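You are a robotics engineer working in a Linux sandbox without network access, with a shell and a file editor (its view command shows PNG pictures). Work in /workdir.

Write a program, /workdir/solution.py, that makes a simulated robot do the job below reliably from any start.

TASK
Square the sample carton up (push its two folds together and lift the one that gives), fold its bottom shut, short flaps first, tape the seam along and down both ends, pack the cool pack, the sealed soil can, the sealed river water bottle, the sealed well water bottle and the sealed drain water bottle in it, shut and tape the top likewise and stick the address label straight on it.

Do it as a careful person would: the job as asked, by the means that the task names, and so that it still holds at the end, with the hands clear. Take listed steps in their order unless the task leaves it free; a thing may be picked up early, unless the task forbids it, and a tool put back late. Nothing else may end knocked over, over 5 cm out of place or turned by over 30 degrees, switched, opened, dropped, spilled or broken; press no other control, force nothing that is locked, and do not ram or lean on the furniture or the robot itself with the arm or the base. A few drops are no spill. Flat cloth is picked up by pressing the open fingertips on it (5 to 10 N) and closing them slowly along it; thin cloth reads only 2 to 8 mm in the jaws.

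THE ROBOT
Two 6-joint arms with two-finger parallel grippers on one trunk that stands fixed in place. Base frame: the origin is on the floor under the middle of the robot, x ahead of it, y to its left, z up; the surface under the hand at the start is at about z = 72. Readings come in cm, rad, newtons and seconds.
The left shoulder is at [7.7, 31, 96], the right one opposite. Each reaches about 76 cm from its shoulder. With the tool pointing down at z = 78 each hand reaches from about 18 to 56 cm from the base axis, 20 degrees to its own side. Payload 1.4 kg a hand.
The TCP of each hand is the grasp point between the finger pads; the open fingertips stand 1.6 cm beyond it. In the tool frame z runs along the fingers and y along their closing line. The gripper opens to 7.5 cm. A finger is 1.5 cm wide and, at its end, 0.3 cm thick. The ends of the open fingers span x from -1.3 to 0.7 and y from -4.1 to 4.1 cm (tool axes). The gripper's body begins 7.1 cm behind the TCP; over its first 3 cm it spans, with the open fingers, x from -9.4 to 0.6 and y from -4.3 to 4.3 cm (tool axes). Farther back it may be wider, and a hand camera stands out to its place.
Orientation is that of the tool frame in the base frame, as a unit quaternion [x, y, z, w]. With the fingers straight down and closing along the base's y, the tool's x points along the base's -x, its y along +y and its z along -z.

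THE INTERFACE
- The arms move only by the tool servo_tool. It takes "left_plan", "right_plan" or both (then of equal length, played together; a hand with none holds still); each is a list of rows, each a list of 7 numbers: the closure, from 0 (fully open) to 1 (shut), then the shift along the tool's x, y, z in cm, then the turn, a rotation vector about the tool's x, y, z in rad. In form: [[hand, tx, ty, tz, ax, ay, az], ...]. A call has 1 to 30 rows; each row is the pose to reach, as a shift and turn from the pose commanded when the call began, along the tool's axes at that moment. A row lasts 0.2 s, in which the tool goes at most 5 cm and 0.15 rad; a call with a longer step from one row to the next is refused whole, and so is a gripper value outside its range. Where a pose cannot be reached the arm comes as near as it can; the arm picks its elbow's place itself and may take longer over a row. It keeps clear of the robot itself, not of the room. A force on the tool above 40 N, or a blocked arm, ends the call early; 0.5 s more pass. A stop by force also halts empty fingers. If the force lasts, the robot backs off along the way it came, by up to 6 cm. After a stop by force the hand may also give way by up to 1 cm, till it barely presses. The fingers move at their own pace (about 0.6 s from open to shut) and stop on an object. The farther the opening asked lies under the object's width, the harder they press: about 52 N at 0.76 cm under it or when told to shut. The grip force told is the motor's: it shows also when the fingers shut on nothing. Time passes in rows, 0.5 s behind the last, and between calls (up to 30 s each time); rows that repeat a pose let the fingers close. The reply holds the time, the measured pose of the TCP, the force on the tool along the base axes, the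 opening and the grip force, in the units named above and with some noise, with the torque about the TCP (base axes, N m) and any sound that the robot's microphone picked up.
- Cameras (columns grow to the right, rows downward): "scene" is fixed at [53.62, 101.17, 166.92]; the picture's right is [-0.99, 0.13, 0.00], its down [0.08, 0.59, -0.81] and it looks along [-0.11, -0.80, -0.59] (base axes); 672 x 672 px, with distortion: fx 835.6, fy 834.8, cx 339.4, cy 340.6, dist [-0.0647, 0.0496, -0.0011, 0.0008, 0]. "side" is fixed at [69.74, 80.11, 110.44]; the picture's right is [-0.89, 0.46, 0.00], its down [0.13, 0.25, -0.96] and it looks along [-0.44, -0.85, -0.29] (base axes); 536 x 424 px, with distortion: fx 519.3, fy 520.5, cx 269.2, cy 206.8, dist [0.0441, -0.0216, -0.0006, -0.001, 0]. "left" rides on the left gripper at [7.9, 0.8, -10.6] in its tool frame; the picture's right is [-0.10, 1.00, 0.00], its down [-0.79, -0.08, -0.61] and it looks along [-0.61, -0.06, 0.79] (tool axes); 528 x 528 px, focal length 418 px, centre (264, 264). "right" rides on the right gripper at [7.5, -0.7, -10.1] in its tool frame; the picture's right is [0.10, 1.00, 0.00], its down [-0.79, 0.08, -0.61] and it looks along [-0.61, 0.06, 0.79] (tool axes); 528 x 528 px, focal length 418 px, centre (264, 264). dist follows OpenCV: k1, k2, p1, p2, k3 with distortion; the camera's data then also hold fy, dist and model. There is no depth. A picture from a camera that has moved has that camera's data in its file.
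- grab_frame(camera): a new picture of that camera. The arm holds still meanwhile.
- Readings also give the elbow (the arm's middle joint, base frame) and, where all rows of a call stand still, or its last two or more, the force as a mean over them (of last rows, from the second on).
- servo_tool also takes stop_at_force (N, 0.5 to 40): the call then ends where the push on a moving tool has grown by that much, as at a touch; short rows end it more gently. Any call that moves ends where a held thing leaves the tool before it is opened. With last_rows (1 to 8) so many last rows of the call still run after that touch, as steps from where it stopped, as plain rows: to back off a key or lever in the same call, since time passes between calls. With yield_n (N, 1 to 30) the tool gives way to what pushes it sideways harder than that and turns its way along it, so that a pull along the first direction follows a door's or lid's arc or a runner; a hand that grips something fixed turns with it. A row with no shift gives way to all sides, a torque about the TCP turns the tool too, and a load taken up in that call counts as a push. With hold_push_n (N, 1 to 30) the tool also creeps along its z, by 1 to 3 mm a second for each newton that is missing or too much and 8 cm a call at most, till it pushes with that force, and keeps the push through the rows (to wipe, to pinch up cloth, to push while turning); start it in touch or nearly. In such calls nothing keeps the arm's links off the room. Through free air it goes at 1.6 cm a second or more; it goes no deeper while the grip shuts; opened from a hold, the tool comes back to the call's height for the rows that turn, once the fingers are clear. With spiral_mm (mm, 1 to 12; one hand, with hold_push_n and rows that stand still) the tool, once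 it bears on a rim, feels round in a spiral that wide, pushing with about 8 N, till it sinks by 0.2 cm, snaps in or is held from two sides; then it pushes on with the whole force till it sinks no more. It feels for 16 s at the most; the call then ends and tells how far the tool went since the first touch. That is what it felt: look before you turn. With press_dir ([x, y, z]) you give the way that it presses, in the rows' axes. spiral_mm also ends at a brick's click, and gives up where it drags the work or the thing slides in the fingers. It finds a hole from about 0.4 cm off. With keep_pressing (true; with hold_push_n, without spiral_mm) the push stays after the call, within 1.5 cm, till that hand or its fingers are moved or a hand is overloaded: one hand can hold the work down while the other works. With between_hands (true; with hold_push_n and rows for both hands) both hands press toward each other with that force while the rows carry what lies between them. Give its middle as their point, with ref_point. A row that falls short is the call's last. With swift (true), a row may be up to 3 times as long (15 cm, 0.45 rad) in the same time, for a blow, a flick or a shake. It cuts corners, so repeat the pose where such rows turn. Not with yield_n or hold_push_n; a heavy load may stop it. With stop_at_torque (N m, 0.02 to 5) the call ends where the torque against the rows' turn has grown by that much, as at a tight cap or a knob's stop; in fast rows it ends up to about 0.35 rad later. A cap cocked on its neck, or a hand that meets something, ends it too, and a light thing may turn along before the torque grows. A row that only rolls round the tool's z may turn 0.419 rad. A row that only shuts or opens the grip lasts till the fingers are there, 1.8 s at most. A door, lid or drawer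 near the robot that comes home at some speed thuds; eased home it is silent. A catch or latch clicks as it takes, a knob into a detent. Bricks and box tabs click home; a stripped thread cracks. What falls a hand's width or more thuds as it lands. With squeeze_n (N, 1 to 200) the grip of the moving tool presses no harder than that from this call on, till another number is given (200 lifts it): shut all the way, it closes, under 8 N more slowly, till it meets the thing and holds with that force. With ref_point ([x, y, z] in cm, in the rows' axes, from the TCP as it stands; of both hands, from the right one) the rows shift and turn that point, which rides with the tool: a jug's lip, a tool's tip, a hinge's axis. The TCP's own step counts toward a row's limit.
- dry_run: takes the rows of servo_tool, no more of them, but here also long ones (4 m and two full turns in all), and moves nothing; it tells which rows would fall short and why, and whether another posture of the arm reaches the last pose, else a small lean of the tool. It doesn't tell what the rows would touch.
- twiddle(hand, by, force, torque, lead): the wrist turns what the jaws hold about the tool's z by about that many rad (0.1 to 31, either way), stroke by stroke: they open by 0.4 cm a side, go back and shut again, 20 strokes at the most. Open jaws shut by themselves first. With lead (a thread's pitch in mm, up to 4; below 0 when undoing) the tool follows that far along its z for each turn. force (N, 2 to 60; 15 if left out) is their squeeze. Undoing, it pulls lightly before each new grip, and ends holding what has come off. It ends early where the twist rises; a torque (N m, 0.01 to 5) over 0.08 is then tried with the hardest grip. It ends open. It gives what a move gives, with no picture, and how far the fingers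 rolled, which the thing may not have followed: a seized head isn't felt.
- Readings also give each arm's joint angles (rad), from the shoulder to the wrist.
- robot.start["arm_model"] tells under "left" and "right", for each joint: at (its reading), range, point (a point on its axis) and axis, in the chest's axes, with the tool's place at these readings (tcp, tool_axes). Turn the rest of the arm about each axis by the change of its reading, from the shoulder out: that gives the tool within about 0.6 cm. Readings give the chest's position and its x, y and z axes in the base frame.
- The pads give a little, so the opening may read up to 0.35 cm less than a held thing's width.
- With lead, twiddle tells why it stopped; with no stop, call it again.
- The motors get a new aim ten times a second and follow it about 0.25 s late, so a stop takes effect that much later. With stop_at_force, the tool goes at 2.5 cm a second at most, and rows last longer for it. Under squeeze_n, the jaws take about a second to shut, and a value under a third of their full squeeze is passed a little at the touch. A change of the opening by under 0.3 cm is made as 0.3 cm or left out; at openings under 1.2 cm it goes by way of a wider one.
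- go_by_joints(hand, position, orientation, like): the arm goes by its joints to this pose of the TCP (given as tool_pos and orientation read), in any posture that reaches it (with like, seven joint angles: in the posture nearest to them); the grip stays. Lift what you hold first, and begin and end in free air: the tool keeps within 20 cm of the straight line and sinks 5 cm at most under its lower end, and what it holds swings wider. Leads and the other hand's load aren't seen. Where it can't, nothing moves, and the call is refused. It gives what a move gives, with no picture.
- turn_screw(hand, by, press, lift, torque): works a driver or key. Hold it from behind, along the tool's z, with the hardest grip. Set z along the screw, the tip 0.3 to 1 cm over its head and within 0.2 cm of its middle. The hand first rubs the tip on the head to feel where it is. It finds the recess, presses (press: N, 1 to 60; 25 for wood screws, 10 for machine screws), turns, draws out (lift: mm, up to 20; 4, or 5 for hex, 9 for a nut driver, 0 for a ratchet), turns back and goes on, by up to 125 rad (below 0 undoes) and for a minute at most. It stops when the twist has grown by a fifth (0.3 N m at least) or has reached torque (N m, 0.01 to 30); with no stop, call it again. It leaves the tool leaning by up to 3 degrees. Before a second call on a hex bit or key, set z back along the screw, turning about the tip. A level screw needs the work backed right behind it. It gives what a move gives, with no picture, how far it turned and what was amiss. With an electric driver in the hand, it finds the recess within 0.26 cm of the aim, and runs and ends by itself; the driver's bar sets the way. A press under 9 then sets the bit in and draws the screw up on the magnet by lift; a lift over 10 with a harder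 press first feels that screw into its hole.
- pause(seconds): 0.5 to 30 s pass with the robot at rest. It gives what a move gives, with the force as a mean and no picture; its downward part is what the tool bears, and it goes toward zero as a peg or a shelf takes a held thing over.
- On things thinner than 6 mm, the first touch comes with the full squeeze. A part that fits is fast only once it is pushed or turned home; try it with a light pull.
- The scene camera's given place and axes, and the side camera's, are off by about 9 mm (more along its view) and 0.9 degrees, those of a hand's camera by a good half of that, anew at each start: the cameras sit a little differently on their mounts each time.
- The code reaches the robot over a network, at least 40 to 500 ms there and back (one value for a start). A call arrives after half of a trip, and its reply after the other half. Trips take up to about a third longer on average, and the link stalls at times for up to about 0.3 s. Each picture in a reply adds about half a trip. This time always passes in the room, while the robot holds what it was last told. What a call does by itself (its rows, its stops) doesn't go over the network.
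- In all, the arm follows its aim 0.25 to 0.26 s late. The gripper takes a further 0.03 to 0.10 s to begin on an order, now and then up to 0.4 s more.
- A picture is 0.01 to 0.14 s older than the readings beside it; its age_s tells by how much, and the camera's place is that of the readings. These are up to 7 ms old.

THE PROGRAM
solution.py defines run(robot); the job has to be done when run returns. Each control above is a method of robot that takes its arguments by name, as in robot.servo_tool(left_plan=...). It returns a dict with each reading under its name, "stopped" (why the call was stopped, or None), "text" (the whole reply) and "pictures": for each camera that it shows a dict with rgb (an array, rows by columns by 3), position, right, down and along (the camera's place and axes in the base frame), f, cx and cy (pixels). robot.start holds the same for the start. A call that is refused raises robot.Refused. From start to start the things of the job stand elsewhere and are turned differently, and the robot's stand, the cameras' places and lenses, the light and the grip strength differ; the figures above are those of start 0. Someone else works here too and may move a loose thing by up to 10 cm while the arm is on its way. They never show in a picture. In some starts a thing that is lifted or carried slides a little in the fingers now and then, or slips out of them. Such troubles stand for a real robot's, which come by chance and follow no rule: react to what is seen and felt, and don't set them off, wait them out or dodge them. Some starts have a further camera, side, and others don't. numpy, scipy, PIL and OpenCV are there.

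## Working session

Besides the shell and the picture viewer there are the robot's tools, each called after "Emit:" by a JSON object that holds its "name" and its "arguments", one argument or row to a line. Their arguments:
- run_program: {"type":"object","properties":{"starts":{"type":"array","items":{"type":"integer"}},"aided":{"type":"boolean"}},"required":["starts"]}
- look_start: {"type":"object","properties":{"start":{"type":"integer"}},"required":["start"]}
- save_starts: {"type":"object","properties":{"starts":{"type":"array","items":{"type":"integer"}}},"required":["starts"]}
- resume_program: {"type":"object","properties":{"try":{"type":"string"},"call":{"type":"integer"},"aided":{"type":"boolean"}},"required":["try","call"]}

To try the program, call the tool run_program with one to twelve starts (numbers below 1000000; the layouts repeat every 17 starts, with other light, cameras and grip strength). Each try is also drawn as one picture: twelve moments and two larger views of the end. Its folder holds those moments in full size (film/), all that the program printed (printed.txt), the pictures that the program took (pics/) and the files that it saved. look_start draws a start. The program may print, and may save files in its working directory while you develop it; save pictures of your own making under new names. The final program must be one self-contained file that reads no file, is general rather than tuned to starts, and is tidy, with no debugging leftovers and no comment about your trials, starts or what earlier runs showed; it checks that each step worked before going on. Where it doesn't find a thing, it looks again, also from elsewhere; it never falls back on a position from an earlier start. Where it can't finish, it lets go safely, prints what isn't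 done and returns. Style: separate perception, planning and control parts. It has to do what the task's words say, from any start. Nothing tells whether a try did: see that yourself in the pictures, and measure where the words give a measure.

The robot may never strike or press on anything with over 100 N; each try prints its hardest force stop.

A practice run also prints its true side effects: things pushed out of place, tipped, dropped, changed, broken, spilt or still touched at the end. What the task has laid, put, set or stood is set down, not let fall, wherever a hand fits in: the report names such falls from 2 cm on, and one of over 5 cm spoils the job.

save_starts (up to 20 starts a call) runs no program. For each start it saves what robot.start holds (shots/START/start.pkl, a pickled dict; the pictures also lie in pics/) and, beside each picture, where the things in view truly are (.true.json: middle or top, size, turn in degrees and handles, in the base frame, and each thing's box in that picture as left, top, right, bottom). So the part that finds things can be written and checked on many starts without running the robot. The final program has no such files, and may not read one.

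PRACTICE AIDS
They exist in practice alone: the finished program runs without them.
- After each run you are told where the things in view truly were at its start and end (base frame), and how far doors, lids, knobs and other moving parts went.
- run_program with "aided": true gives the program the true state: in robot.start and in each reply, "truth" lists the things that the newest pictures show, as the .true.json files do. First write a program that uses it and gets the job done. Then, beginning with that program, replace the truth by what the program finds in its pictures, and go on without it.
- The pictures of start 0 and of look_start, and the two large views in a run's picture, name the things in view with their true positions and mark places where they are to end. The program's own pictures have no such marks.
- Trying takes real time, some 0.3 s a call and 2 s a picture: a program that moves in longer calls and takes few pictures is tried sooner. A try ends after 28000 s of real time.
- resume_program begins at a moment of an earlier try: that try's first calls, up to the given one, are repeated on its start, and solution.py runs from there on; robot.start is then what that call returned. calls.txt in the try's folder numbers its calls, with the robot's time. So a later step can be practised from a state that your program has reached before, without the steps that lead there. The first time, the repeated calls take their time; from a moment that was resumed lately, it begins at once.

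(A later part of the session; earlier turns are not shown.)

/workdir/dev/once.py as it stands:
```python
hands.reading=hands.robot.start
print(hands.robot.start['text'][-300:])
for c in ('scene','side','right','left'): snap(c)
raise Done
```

View /workdir/tmp/z.png

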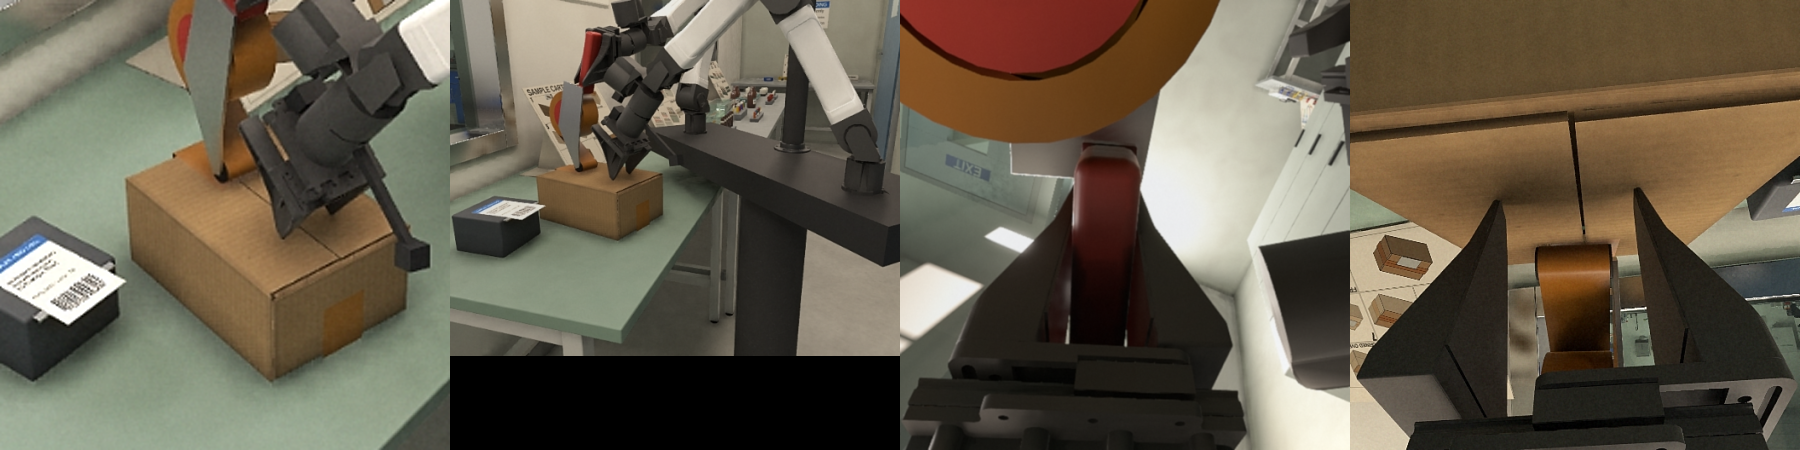

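```bash
cd /workdir; rm dev/once.py
cat src/d_perception.py
```

```text
# =====================================================================================================
# Perception
# =====================================================================================================

def log_colours(rgb):
    """Per pixel: log of red over green, of blue over green, and of green."""
    logs = np.log(cv2.GaussianBlur(rgb.astype(np.float32), (0, 0), 0.8) + 4)
    return np.stack([logs[..., 0] - logs[..., 1], logs[..., 2] - logs[..., 1], logs[..., 1]], -1)


def table_colour(colours):
    """The colour of the green table top in this picture, or None if little of it shows."""
    red, blue, light = np.moveaxis(colours, -1, 0)
    green = (np.abs(red + blue + 0.38) < 0.22) & (np.abs(red - blue) < 0.4) & (light > 4.3)
    return np.median(colours[green], 0) if green.sum() > 8000 else None


def classify(colours):
    """Classes of pixels, from colours taken relative to the table's."""
    red, blue, light = np.moveaxis(colours, -1, 0)
    violet = blue + 0.45 * red
    rules = [(RED, (red > 0.5) & (blue > -0.2)),
             (GREEN, (red < -0.24) & (blue < -0.12)),
             (BLUE, (blue > 0.36) & (violet > 0.34) & (red < 0.05)),
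             (AZURE, (blue > 0.24) & (red < -0.17)),
             (CARD, (0.79 * red - 0.61 * blue > 0.23) & (blue < -0.1) & (light > -1.3)),
             (TABLE, (red + blue < 0.085) & (np.abs(red - blue) < 0.22) & (light > -0.9)),
             (DARK, light < -0.55),
             (PALE, light > 0.05)]
    return np.select([rule for _, rule in rules], [kind for kind, _ in rules], PLAIN).astype(np.uint8)


def camera_pose(data):
    left, _, right = np.linalg.svd(np.array([data['right'], data['down'], data['along']], float).T)
    return np.array(data['position'], float), left @ right


class Picture:
    """The classes of a picture's pixels, with the camera that took it."""

    def __init__(self, name, data, classes, posture):
        self.name, self.classes = name, classes
        self.posture = posture                  # of a hand: joint readings, wrench and drag
        self.pos, self.rot = camera_pose(data)
        self.focal = np.array([data['f'], data.get('fy', data['f'])], float)
        self.centre = np.array([data['cx'], data['cy']], float)
        self.distortion = np.array(data.get('dist', np.zeros(5)), float)

    def depth(self, points):
        return (points - self.pos) @ self.rot[:, 2]

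    def project(self, points):
        seen = (points - self.pos) @ self.rot
        xy = np.clip(seen[..., :2] / np.maximum(seen[..., 2:], 0.1), -3, 3)
        if self.distortion.any():
            k1, k2, p1, p2, k3 = self.distortion
            square = np.minimum((xy ** 2).sum(-1, keepdims=True), 1.2)
            xy = xy * (1 + square * (k1 + square * (k2 + square * k3)) + 2 * xy @ [[p2], [p1]]) + square * [p2, p1]
        return xy * self.focal + self.centre

    def sample(self, pixels):
        rows, columns = self.classes.shape
        x, y = np.moveaxis(np.rint(pixels).astype(int), -1, 0)
        inside = (x >= 0) & (x < columns) & (y >= 0) & (y < rows)
        return np.where(inside, self.classes[np.clip(y, 0, rows - 1), np.clip(x, 0, columns - 1)], HIDDEN)

    def classes_at(self, points):
        return np.where(self.depth(points) > 3, self.sample(self.project(points)), HIDDEN)

    def hide(self, centres, radii, only=SEEN):
        """Mark as hidden the pixels of some classes that these spheres cover."""
        cover = np.zeros(self.classes.shape, np.uint8)
        for pixel, depth, radius in zip(self.project(centres), self.depth(centres), radii):
            if depth > radius + 0.5:
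                cv2.circle(cover, tuple(int(x) for x in pixel), int(self.focal[0] * radius / depth), 1, -1)
        self.classes[(cover > 0) & among(self.classes, only)] = HIDDEN


def among(classes, wanted):
    return np.isin(np.arange(HIDDEN + 1), list(wanted))[classes]


BEAM_BALLS = patch((-6, 13.7), (-41.3, 41.3), 82.4, 3.0)


class Eyes:
    """Takes pictures and knows where the cameras truly are."""

    def __init__(self, hands):
        self.hands = hands
        self.told_mounts, self.reference = {}, {}
        self.mount_errors = {name: np.zeros(6) for name in (*HANDS, 'scene')}
        for hand in HANDS:
            pos, rot = hands.read_pose(hand)
            eye, axes = camera_pose(hands.reading['pictures'][hand])
            self.told_mounts[hand] = (eye - pos) @ rot, rot.T @ axes
        self.told_mounts['scene'] = camera_pose(hands.reading['pictures']['scene'])

    def mount(self, name):
        """A hand camera's pose in its tool frame, or the scene camera's in the base frame."""
        (pos, rot), error = self.told_mounts[name], self.mount_errors[name]
        return pos + error[:3], rot @ from_rotvec(error[3:])

    def aim_cameras(self, pictures):
        """Give the pictures their cameras' true poses."""
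        for name in self.told_mounts:
            own = [picture for picture in pictures if picture.name == name]
            pos, rot = (np.array([part] * len(own)) for part in self.mount(name))
            if own and name in HANDS:
                arm, (q, wrench, drag) = self.hands.arms[name], np.stack([picture.posture for picture in own], 1)
                origin, axes = arm.pose(q + arm.bending(q, wrench, drag))
                pos, rot = origin + apply(axes, pos), axes @ rot
            for picture, pose in zip(own, zip(pos, rot)):
                picture.pos, picture.rot = pose

    def take(self, name):
        data = self.hands.call('grab_frame', camera=name)['pictures'][name]
        colours = log_colours(data['rgb'])
        reference = table_colour(colours)
        if reference is not None:
            self.reference.setdefault(name, []).append(reference)
        reference = np.median(self.reference.get(name, [[-0.08, -0.14, 5.05]]), 0)
        posture = None
        if name in HANDS:
            (eye, axes), (offset, tilt) = camera_pose(data), self.told_mounts[name]
            joints = self.hands.arms[name].solve(eye - axes @ tilt.T @ offset, axes @ tilt.T)[0]
            posture = np.array([joints, self.hands.wrench(name), self.hands.drag[name]])
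        picture = Picture(name, data, classify(colours - reference), posture)
        self.aim_cameras([picture])
        self.hide_robot(picture)
        return picture

    def hide_robot(self, picture):
        picture.hide(BEAM_BALLS, np.full(len(BEAM_BALLS), 5.0), DULL)
        for hand in HANDS:
            centres, radii = self.hands.spheres(hand)[0][:len(RADII)], RADII
            picture.hide(centres, radii + (0.7 if hand == picture.name else 2.5), DULL)
            if hand != picture.name:
                picture.hide(centres[len(HAND):], radii[len(HAND):] + 1, {PALE})


# ---- searching by pattern

class Survey:
    """What a set of pictures shows on level planes over a square of the table."""

    CELL = 0.4

    def __init__(self, pictures, middle, reach):
        self.pictures, self.planes = pictures, {}
        self.corner, self.size = np.asarray(middle[:2]) - reach, int(2 * reach / self.CELL) + 1
        self.points = self.CELL * np.stack(np.indices((self.size, self.size)), -1) + self.corner

    def votes(self, height, wanted):
        """From -1 to 1 for each cell: whether the pictures that see it show these classes there."""
        if height not in self.planes:
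            points = np.dstack([self.points, np.full(self.points.shape[:2], TABLE_Z + height)])
            self.planes[height] = np.array([picture.classes_at(points) for picture in self.pictures], np.uint8)
        classes = self.planes[height]
        seen = (classes != HIDDEN).sum(0)
        return ((2 * among(classes, wanted).sum(0) - seen) / np.maximum(seen, 1)).astype(np.float32)

    def search(self, thing, yaws=None, allowed=None):
        """The place where the thing's pattern fits best, and how well, up to 1."""
        if yaws is None:
            yaws = np.arange(0, thing.period, 6) if thing.period else [0]
        pad = int(34 / self.CELL)
        maps = [np.pad(self.votes(points[0, 2], wanted), pad) for points, wanted in thing.pattern]
        best = None, -1.0
        for yaw in yaws:
            score = np.zeros((self.size, self.size), np.float32)
            for (points, _), votes in zip(thing.pattern, maps):
                shifts = pad + np.rint(points @ spin(2, math.radians(yaw)).T / self.CELL).astype(int)
                score += sum(votes[i:i + self.size, j:j + self.size] for i, j, _ in shifts) / len(points)
            score = cv2.blur(score, (3, 3)) / len(maps)
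            if allowed is not None:
                score[~allowed] = -1
            cell = np.unravel_index(score.argmax(), score.shape)
            if score[cell] > best[1]:
                best = Place(*self.points[cell], yaw), float(score[cell])
        return best


# ---- measuring by outline

class Edges:
    """Points on a model's outline, each matched to an edge in a picture."""

    SPACING = 5

    def __init__(self, picture, pieces, inside, outside, reach):
        """pieces: convex sets of points, base frame; reach: how far (cm) to look for the edges."""
        self.picture = picture
        vertices = np.vstack(pieces)
        self.ends, self.shares, self.normals = self.trace(pieces)
        self.expected = len(self.shares)
        pixels = picture.project(self.points(vertices))
        span = int(np.clip(reach * picture.focal[0] / max(picture.depth(vertices.mean(0)), 8), 3, 90))
        steps = np.arange(-span - 6, span + 4)
        classes = picture.sample(pixels[:, None] + steps[:, None] * self.normals[:, None])
        within, beyond = among(classes, inside), among(classes, outside)

        def window(mask, shift):
            return mask[:, 6 + shift:7 + shift + 2 * span]

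        found = (window(beyond, 0) & window(beyond, 1) & window(beyond, 2) & ~window(beyond, -1)
                 & (sum(window(within, -k).astype(int) for k in range(1, 7)) >= 3))
        gaps = sum((~window(within, -k)).astype(int) for k in (1, 2))
        nearest = np.where(found, np.abs(steps[6:-3] - 0.5), 1e3).argmin(1)
        rows = np.arange(len(nearest))
        good = found[rows, nearest]
        offsets = steps[6:-3][nearest] - 0.5 - 0.5 * gaps[rows, nearest]
        self.visible = int((classes[:, span + 2:span + 11] != HIDDEN).all(1).sum())
        self.pixels = (pixels + offsets[:, None] * self.normals)[good]
        self.ends, self.shares, self.normals = self.ends[good], self.shares[good], self.normals[good]

    def trace(self, pieces):
        """Sample the outline of the pieces: vertex pairs, shares between them, outward normals."""
        cover = np.zeros(self.picture.classes.shape, np.uint8)
        ends, shares, normals, pixels, first = [], [], [], [], 0
        for piece in pieces:
            if self.picture.depth(piece).min() > 2:
                flat = self.picture.project(piece)
                hull = cv2.convexHull(flat.astype(np.float32), returnPoints=False)[:, 0]
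                cv2.fillConvexPoly(cover, np.rint(flat[hull] * 8).astype(np.int32), 1, shift=3)
                walked = np.r_[0, np.cumsum(norm(flat[np.roll(hull, -1)] - flat[hull]))]
                marks = (np.arange(max(12, int(walked[-1] / self.SPACING))) + 0.5)
                side, share = np.divmod(np.interp(marks * walked[-1] / len(marks), walked, range(len(walked))), 1)
                a, b = hull[side.astype(int) % len(hull)], np.roll(hull, -1)[side.astype(int) % len(hull)]
                along = unit(flat[b] - flat[a] + 1e-9)
                ends.append(first + np.c_[a, b])
                shares.append(share)
                normals.append(np.c_[along[:, 1], -along[:, 0]])
                pixels.append(flat[a] + share[:, None] * (flat[b] - flat[a]))
            first += len(piece)
        if not ends:
            return np.zeros((0, 2), int), np.zeros(0), np.zeros((0, 2))
        ends, shares, normals, pixels = (np.concatenate(part) for part in (ends, shares, normals, pixels))
        x, y = np.rint(pixels + 2 * normals).astype(int).T
        free = (x >= 0) & (x < cover.shape[1]) & (y >= 0) & (y < cover.shape[0])
        free[free] = cover[y[free], x[free]] == 0
        return ends[free], shares[free], normals[free]

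    def points(self, vertices):
        a, b = vertices[self.ends[:, 0]], vertices[self.ends[:, 1]]
        return a + self.shares[:, None] * (b - a)

    def errors(self, vertices):
        """How far (pixels) the model's outline lies off the matched edges."""
        return ((self.picture.project(self.points(vertices)) - self.pixels) * self.normals).sum(-1)


def fit_outlines(shape, start, spread, pictures, reaches=(1.2, 0.6, 0.4)):
    """Fit a model to the edges in the pictures.

    shape(numbers) gives the outlines as a Thing has them, in the base frame; `spread` tells how far
    each number may lie off `start`. Returns the numbers and the share of the outline that fits.
    """
    start, spread = np.array(start, float), np.array(spread, float)
    steps, quality = np.zeros(len(start)), 0.0
    for reach in reaches:
        matches = [[Edges(picture, *outline, reach) for picture in pictures]
                   for outline in shape(start + steps * spread)]

        def errors(trial):
            outlines = shape(start + trial * spread)
            return np.concatenate([edges.errors(np.vstack(outline[0])) for outline, row in zip(outlines, matches)
                                   for edges in row])

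        steps = least_squares(lambda trial: np.r_[errors(trial), 2 * trial], steps, loss='cauchy',
                              f_scale=max(1.5, 3 * reach), max_nfev=12).x
        visible = sum(edges.visible for row in matches for edges in row)
        quality = (np.abs(errors(steps)) < 3).sum() / max(visible, 10)
    return start + steps * spread, quality


def placed_outlines(thing, numbers):
    place = Place(*numbers)
    return [([place.world(piece) for piece in pieces], *classes) for pieces, *classes in thing.outlines]


def measure(thing, place, pictures, spread=1.0):
    """Refine a thing's place by its outline."""
    numbers, quality = fit_outlines(lambda trial: placed_outlines(thing, trial), place.numbers,
                                    [spread, spread, 6 * spread if thing.period else 1e-3], pictures)
    return Place(*numbers), quality


def silhouette(picture, pieces, scale):
    cover = np.zeros(np.array(picture.classes.shape) // scale, np.uint8)
    for flat, depths in zip(picture.project(pieces), picture.depth(pieces)):
        if depths.min() > 2:
            hull = cv2.convexHull(np.rint((flat + 0.5) * 8 / scale - 4).astype(np.int32))
            cv2.fillConvexPoly(cover, hull, 1, shift=3)
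    return cover


def climb(score, moves):
    """The sum of whole and part moves that gives the best score, and that score."""
    steps = np.zeros(moves.shape[1])
    best = score(steps)
    for size in (1, 0.5, 0.25, 0.12):
        for _ in range(8):
            before = best
            for move in np.vstack([moves, -moves]) * size:
                trial = score(steps + move)
                if trial > best:
                    best, steps = trial, steps + move
            if best == before:
                break
    return steps, best


def locate_box(guesses, pictures, spread, scale=3):
    """The box whose silhouette and outline fit the pictures, and the share of the outline that does.

    spread: how far each of a guess's numbers may be off.
    """
    spread, middle = np.array(spread, float), guesses[0].place.at(0, 0, 10)
    votes = [np.select([picture.classes == CARD, among(picture.classes, {DARK, HIDDEN})], [1.0, 0.0], -1.0)
             * (scale * max(10, picture.depth(middle)) / picture.focal[0]) ** 2 for picture in pictures]
    votes = [cv2.resize(vote, tuple(np.array(vote.shape[::-1]) // scale), interpolation=cv2.INTER_AREA) for vote in votes]

    def area(guess, steps):
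        pieces = np.array(guess.like(guess.numbers + steps * spread).pieces())
        return sum((vote * silhouette(picture, pieces, scale)).sum()
                   for picture, vote in zip(pictures, votes)) - 2 * steps @ steps

    fits = [(guess, *climb(partial(area, guess), np.eye(len(spread))[spread > 0])) for guess in guesses]
    box, steps, _ = max(fits, key=lambda fit: fit[2])
    numbers, quality = fit_outlines(lambda trial: [(box.like(trial).pieces(), {CARD}, SEEN - {CARD, DARK})],
                                    box.numbers + steps * spread, spread / 2, pictures)
    return box.like(numbers), quality


def find_table(survey):
    """The rectangle of the table top, with u pointing away from the robot."""
    green = cv2.morphologyEx((survey.votes(0.0, {TABLE}) > 0.3).astype(np.uint8), cv2.MORPH_OPEN, np.ones((5, 5)))
    _, labels = cv2.connectedComponents(green)
    areas = np.bincount(labels[norm(survey.points) < 80]) * survey.CELL ** 2
    top = survey.points[np.isin(labels, 1 + np.flatnonzero(areas[1:] > 60))]
    if not len(top):
        raise Setback('no table in sight')
    centre, sizes, angle = cv2.minAreaRect(top.astype(np.float32))
    return Table(Place(*centre, wrap(angle + (90 if sizes[0] > sizes[1] else 0), 180)), np.sort(sizes) / 2)


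# ---- calibration

OFFSET_SPREAD = np.radians([1.0, 1.0, 1.3, 2.4, 2.2, 2.4])
MOUNT_SPREAD = np.r_[[0.45] * 3, np.radians([0.35] * 3)]
FINGER_ENDS = np.array([[0.5, -4.0, 1.6], [0.5, 4.0, 1.6]])       # open, as the hand's camera sees them


def finger_ends(pictures):
    """The pixels of the open fingers' ends, which alone stay put in all pictures of a hand."""
    still = np.all([among(picture.classes, DULL | {HIDDEN}) for picture in pictures], 0).astype(np.uint8)
    _, labels = cv2.connectedComponents(cv2.morphologyEx(still, cv2.MORPH_OPEN, np.ones((3, 3))))
    ends = []
    for columns in (slice(60, 250), slice(280, 470)):
        y, x = np.nonzero(labels[150:300, columns] == labels[-20, labels.shape[1] // 2])
        ends.append([columns.start + x[y < y.min() + 4].mean(), 150 + y.min()] if len(y) else [np.nan] * 2)
    return np.array(ends)


def sight(thing, picture):
    """Where one uncalibrated picture shows a thing whose place is roughly known, or None."""
    yaws = thing.place.yaw + np.arange(-12, 13, 3) if thing.period else None
    survey = Survey([picture], thing.place.origin, 6 + thing.radius)
    place, score = survey.search(thing, yaws, norm(survey.points - thing.place.origin[:2]) < 6)
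    if score < (0.3 if thing.period else 0.55):
        return None
    place, quality = measure(thing, place, [picture])
    return place if quality > 0.6 else None


def consensus(thing, surveys):
    """The place on which most of the single pictures' surveys agree, or None."""
    finds = [(place, score) for place, score in (survey.search(thing) for survey in surveys) if score > 0.5]
    groups = [[(other, score) for other, score in finds if other.distance(place) < 6] for place, _ in finds]
    if not groups:
        return None
    group = max(groups, key=lambda members: sum(score ** 2 for _, score in members))
    return Place(*np.median([place.origin[:2] for place, _ in group], 0))


def calibrate(eyes, pictures, sightings):
    """Find the joints' offsets, the cameras' mounts and the things' places that explain the sightings.

    sightings: (thing, picture, the place where that picture alone shows the thing).
    """
    arms = eyes.hands.arms
    things = list(dict.fromkeys(thing for thing, _, _ in sightings))
    own = {hand: [picture for picture in pictures if picture.name == hand] for hand in HANDS}
    fingers = {hand: (own[hand][0], finger_ends(own[hand])) for hand in HANDS}
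    starts = np.array([thing.place.numbers for thing in things])
    spread = np.concatenate([OFFSET_SPREAD] * 2 + [MOUNT_SPREAD] * 2 + [2 * MOUNT_SPREAD]
                            + [[10, 10, 20]] * len(things))
    matches = [(thing, Edges(picture, *placed_outlines(thing, place.numbers)[0], 0.6))
               for thing, picture, place in sightings]

    def adopt(steps):
        parts = (steps * spread)[:30].reshape(5, 6)
        arms[LEFT].offset, arms[RIGHT].offset = parts[:2]
        eyes.mount_errors = dict(zip((*HANDS, 'scene'), parts[2:]))
        eyes.aim_cameras(pictures)
        for thing, numbers in zip(things, starts + (steps * spread)[30:].reshape(-1, 3)):
            thing.place = Place(*numbers)

    def errors(steps):
        adopt(steps)
        vertices = {thing: thing.place.world(np.vstack(thing.outlines[0][0])) for thing in things}
        parts = [edges.errors(vertices[thing]) for thing, edges in matches]
        for hand, (picture, pixels) in fingers.items():
            pos, rot = eyes.mount(hand)
            seen = (FINGER_ENDS - pos) @ rot
            parts.append(np.nan_to_num(seen[:, :2] / seen[:, 2:] * picture.focal + picture.centre - pixels).ravel())
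        return parts

    # The errors along one outline go together, so a long outline counts as a few points. An outline
    # that stays far off, as when its thing was moved meanwhile, loses its weight.
    steps = np.zeros(len(spread))
    for tolerance in (60, 12, 4, 2.5):
        weights = np.concatenate([np.full(len(part), (len(part) + 1) ** -0.3 / (1 + (part / tolerance) ** 2).mean())
                                  for part in errors(steps) if len(part)])
        steps = least_squares(lambda trial: np.r_[weights * np.concatenate(errors(trial)), trial], steps,
                              max_nfev=3).x
    return float(np.median(np.abs(np.concatenate(errors(steps)))))
```

```bash
cd /workdir; sed -n '/^def stop_fold/,/^STOP_FOLD/p;/^def raised_flap/,/^FORK_STYLES/p;/^def pinch_end/,/^def in_fork/p;/^def long_fold/,/^def roll_long/p;/^def over_long_flap/,/^def reach_in/p;/^def after_swing/,/^def pivot/p' src/f_motions.py | grep -v '^$'; sed -n 1,30p src/a_geometry.py; cat dev/ed.py; cat dev/stub.py
```

```text
def stop_fold(flat, dip, head):
    return [Target.tip(flat.at(FLAT_ENDS[0] + u, 0, height), flat.aim(head, dip, head / 2 - 90), 0)
            for u, height in ((-2.4, 4), (-1.6, 0))]
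def fold_arc(flat, angle, radius):
    return flat.at(HALF_LENGTH + radius * cos(angle), 0, radius * sin(angle))
def prising(flat, angle, rot):
    """The fingertips on the lifted fold, pushing it toward the other fold as hard as the creases need."""
    point = fold_arc(flat, angle, 15.9) + 0.4 * Z
    force = np.interp(angle, (10, 22, 38, 60, 110), (16, 13, 10, 6.5, 4))
    return Target.tip(point, rot).pushing(force * unit(flat.at(FLAT_ENDS[0]) - point))
def lift_fold(flat, dip, head):
    points = [flat.at(FLAT_ENDS[1] + 2, 0, height) for height in (4, 0)]
    points += [fold_arc(flat, angle, 15.8) for angle in (0, 55, 110)] + [fold_arc(flat, 40, 21)]
    return [Target.tip(point, flat.aim(180 - head, dip, 90 - head / 2), 0) for point in points]
STOP_FOLD = Motion(LEFT, stop_fold, (46, 52, 60), (15, 0, 30, 42, -20, -35), awkward=lambda dip, head: dip > 55)
def raised_flap(box, tilt, dip, skew, roll):
    """The hand at the flap while the tube is tipped up about its far end."""
    rise, reach = 2 * HALF_WIDTH * sin(box.shear), box.middle + FLAT_SIDE - FORK_DEPTH
    point = box.place.at(1.4 * HALF_WIDTH * cos(box.shear), box.middle - reach * cos(tilt) + rise * sin(tilt),
                         reach * sin(tilt) + rise * cos(tilt))
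    gap = 0.9 + 1.15 * FORK_DEPTH * sin(max(0, dip - tilt))
    rot = turn(box.place.u, -dip) @ box.place.aim(90 + skew, 0, roll)
    return Target.tip(point, rot, gap, finger(-np.sign(roll), gap))
def hanging_tilt(box):
    """The tilt at which the box hangs in balance from its flap."""
    return 56 if box.on_flaps else 45
def fork_flap(box, dip, skew, roll):
    hooked = raised_flap(box, 0, dip, skew, roll)
    under = hooked.opened(hooked.gap + 2.2).shifted(-0.5 * Z)
    outside = under.shifted(-(FORK_DEPTH + 2) * box.place.v)
    return [outside.raised(7), outside, under] + [raised_flap(box, tilt, max(dip, tilt), skew, roll)
                                                  for tilt in np.linspace(0, hanging_tilt(box) - 8, 5)]
def lying_like(box):
    """The lying tube that would become this standing one if it were tipped up on the spot."""
    foot = box.place.world(-HALF_WIDTH * heading(box.shear))
    return Box(Place(*foot[:2], box.place.yaw).moved(v=-box.middle), box.shear, True, box.on_flaps)
def carry_stages(lying, standing):
    """The tube's places, tilts and heights while it is carried to where it shall stand, and set down leaning."""
    goal, hanging = lying_like(standing).place, hanging_tilt(lying)
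    stages = (0, 0, -8, 0), (0.1, 1.5, -4, 1.5), (0.55, 1.5, 4, 1.5), (1, 0, 13, 1.4), (1, 0, 16, 0), (1, 0, 79 - hanging, 0)
    return [(lying.at(lying.place.toward(goal, share).moved(v=-back)), hanging + tilt, height)
            for share, back, tilt, height in stages]
def carry_tube(lying, standing, skew, roll):
    """While the tube hangs, its flap bends a little."""
    return [raised_flap(box, tilt, tilt + 4 * height, skew, roll).opened(0).raised(height)
            for box, tilt, height in carry_stages(lying, standing)]
def raise_box(boxes, dip, skew, roll):
    """From the first of the boxes, which lies, to the second, which stands."""
    return fork_flap(boxes[0], dip, skew, roll) + carry_tube(*boxes, skew, roll)
FORK_STYLES = (35, 48, 60), (0, 25, -25), (90, -90)
def pinch_end(box, hand):
    """A short flap between the fingers. The two hands stand askew, so that a push squares the tube."""
    place, sign = box.place, OUTWARD[hand]
    point = place.at(sign * HALF_LENGTH, 0, box.top + 5.4) + (2 * sign + 1.5) * heading(place.yaw + box.shear)
    return Target.tip(point, place.aim(box.shear, 54), 0)
def in_fork(box, angle):
def long_fold(box):
    """How far the long flaps are rolled; on the lower box the wrist comes to the robot's body sooner."""
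    return 74 if box.on_flaps else 60
def roll_long(side):
def over_long_flap(box, side, angle, head, dip):
    """A fingertip on a long flap, and the way to push. The hand grows steeper, and so stiffer, as the flap sinks.
    On the far flap the hand is open and rolled, so that its other finger comes down on the near flap last.
    """
    along, gap, roll = (6, 5.6, np.interp(angle, (50, 90), (-45, 0))) if side == FAR_SIDE else (3, 0, 0)
    point, push = box.on_flap(side, angle, 5.9, along, 0.4)
    rot = box.place.aim(head, np.interp(angle, (15, 90), (min(dip, 42), dip)), roll)
    return Target.tip(point, rot, gap, finger(1, gap)), push
def shut_long(side):
    return lambda box, *style: [over_long_flap(box, side, angle, *style)[0] for angle in (15, 90)]
SKI_ON = Motion(RIGHT, ski, (0, 180), (0, 8, 15))
ROLL_LONG = {side: Motion(LEFT, roll_long(side), (12, 20, 28)) for side in (FAR_SIDE, NEAR_SIDE)}
SHUT_LONG = {LEFT: Motion(LEFT, shut_long(FAR_SIDE), (0,), (55, 48, 40)),
             RIGHT: Motion(RIGHT, shut_long(NEAR_SIDE), (145, 130, 110), (38, 46))}
def reach_in(box):
def after_swing(place):
    return Box(place.moved(v=SWING[-1][0] + 1.3), 90, lying=True, on_flaps=False)
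def pivot(place, hand, v, height, head, dip, roll):
"""Erect, tape, pack, close and label the sample carton with two soft arms.

The program has five parts: geometry, models (robot and things), control, perception and planning,
followed by the job itself. Lengths are in cm and forces in N. Joint angles are in rad, all other
angles in degrees.
"""
import itertools
import math
from contextlib import suppress
from functools import partial

import cv2
import numpy as np
from scipy.optimize import least_squares
from scipy.sparse.csgraph import dijkstra
from scipy.spatial.transform import Rotation

# =====================================================================================================
# Geometry
# =====================================================================================================

X, Y, Z = np.eye(3)
ZERO = np.zeros(3)
TABLE_Z = 72.0
LEFT, RIGHT = 'left', 'right'
HANDS = (LEFT, RIGHT)
OTHER = {LEFT: RIGHT, RIGHT: LEFT}


class Setback(Exception):
import glob
def sub(p,a,b,n=1):
    p=glob.glob(f'/workdir/src/{p}*.py')[0] if '/' not in p else p; s=open(p).read(); assert a in s,(p,a); assert n==0 or s.count(a)==n,(p,a,s.count(a)); open(p,'w').write(s.replace(a,b))
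def between(p,a,b,new):
    p=glob.glob(f'/workdir/src/{p}*.py')[0] if '/' not in p else p; s=open(p).read(); i=s.index(a); j=s.index(b,i+1) if b else len(s); open(p,'w').write(s[:i]+new+s[j:])
import sys; sys.path.insert(0,'/workdir/dev')
def run(robot):
    import devrun; devrun.run(robot)
```

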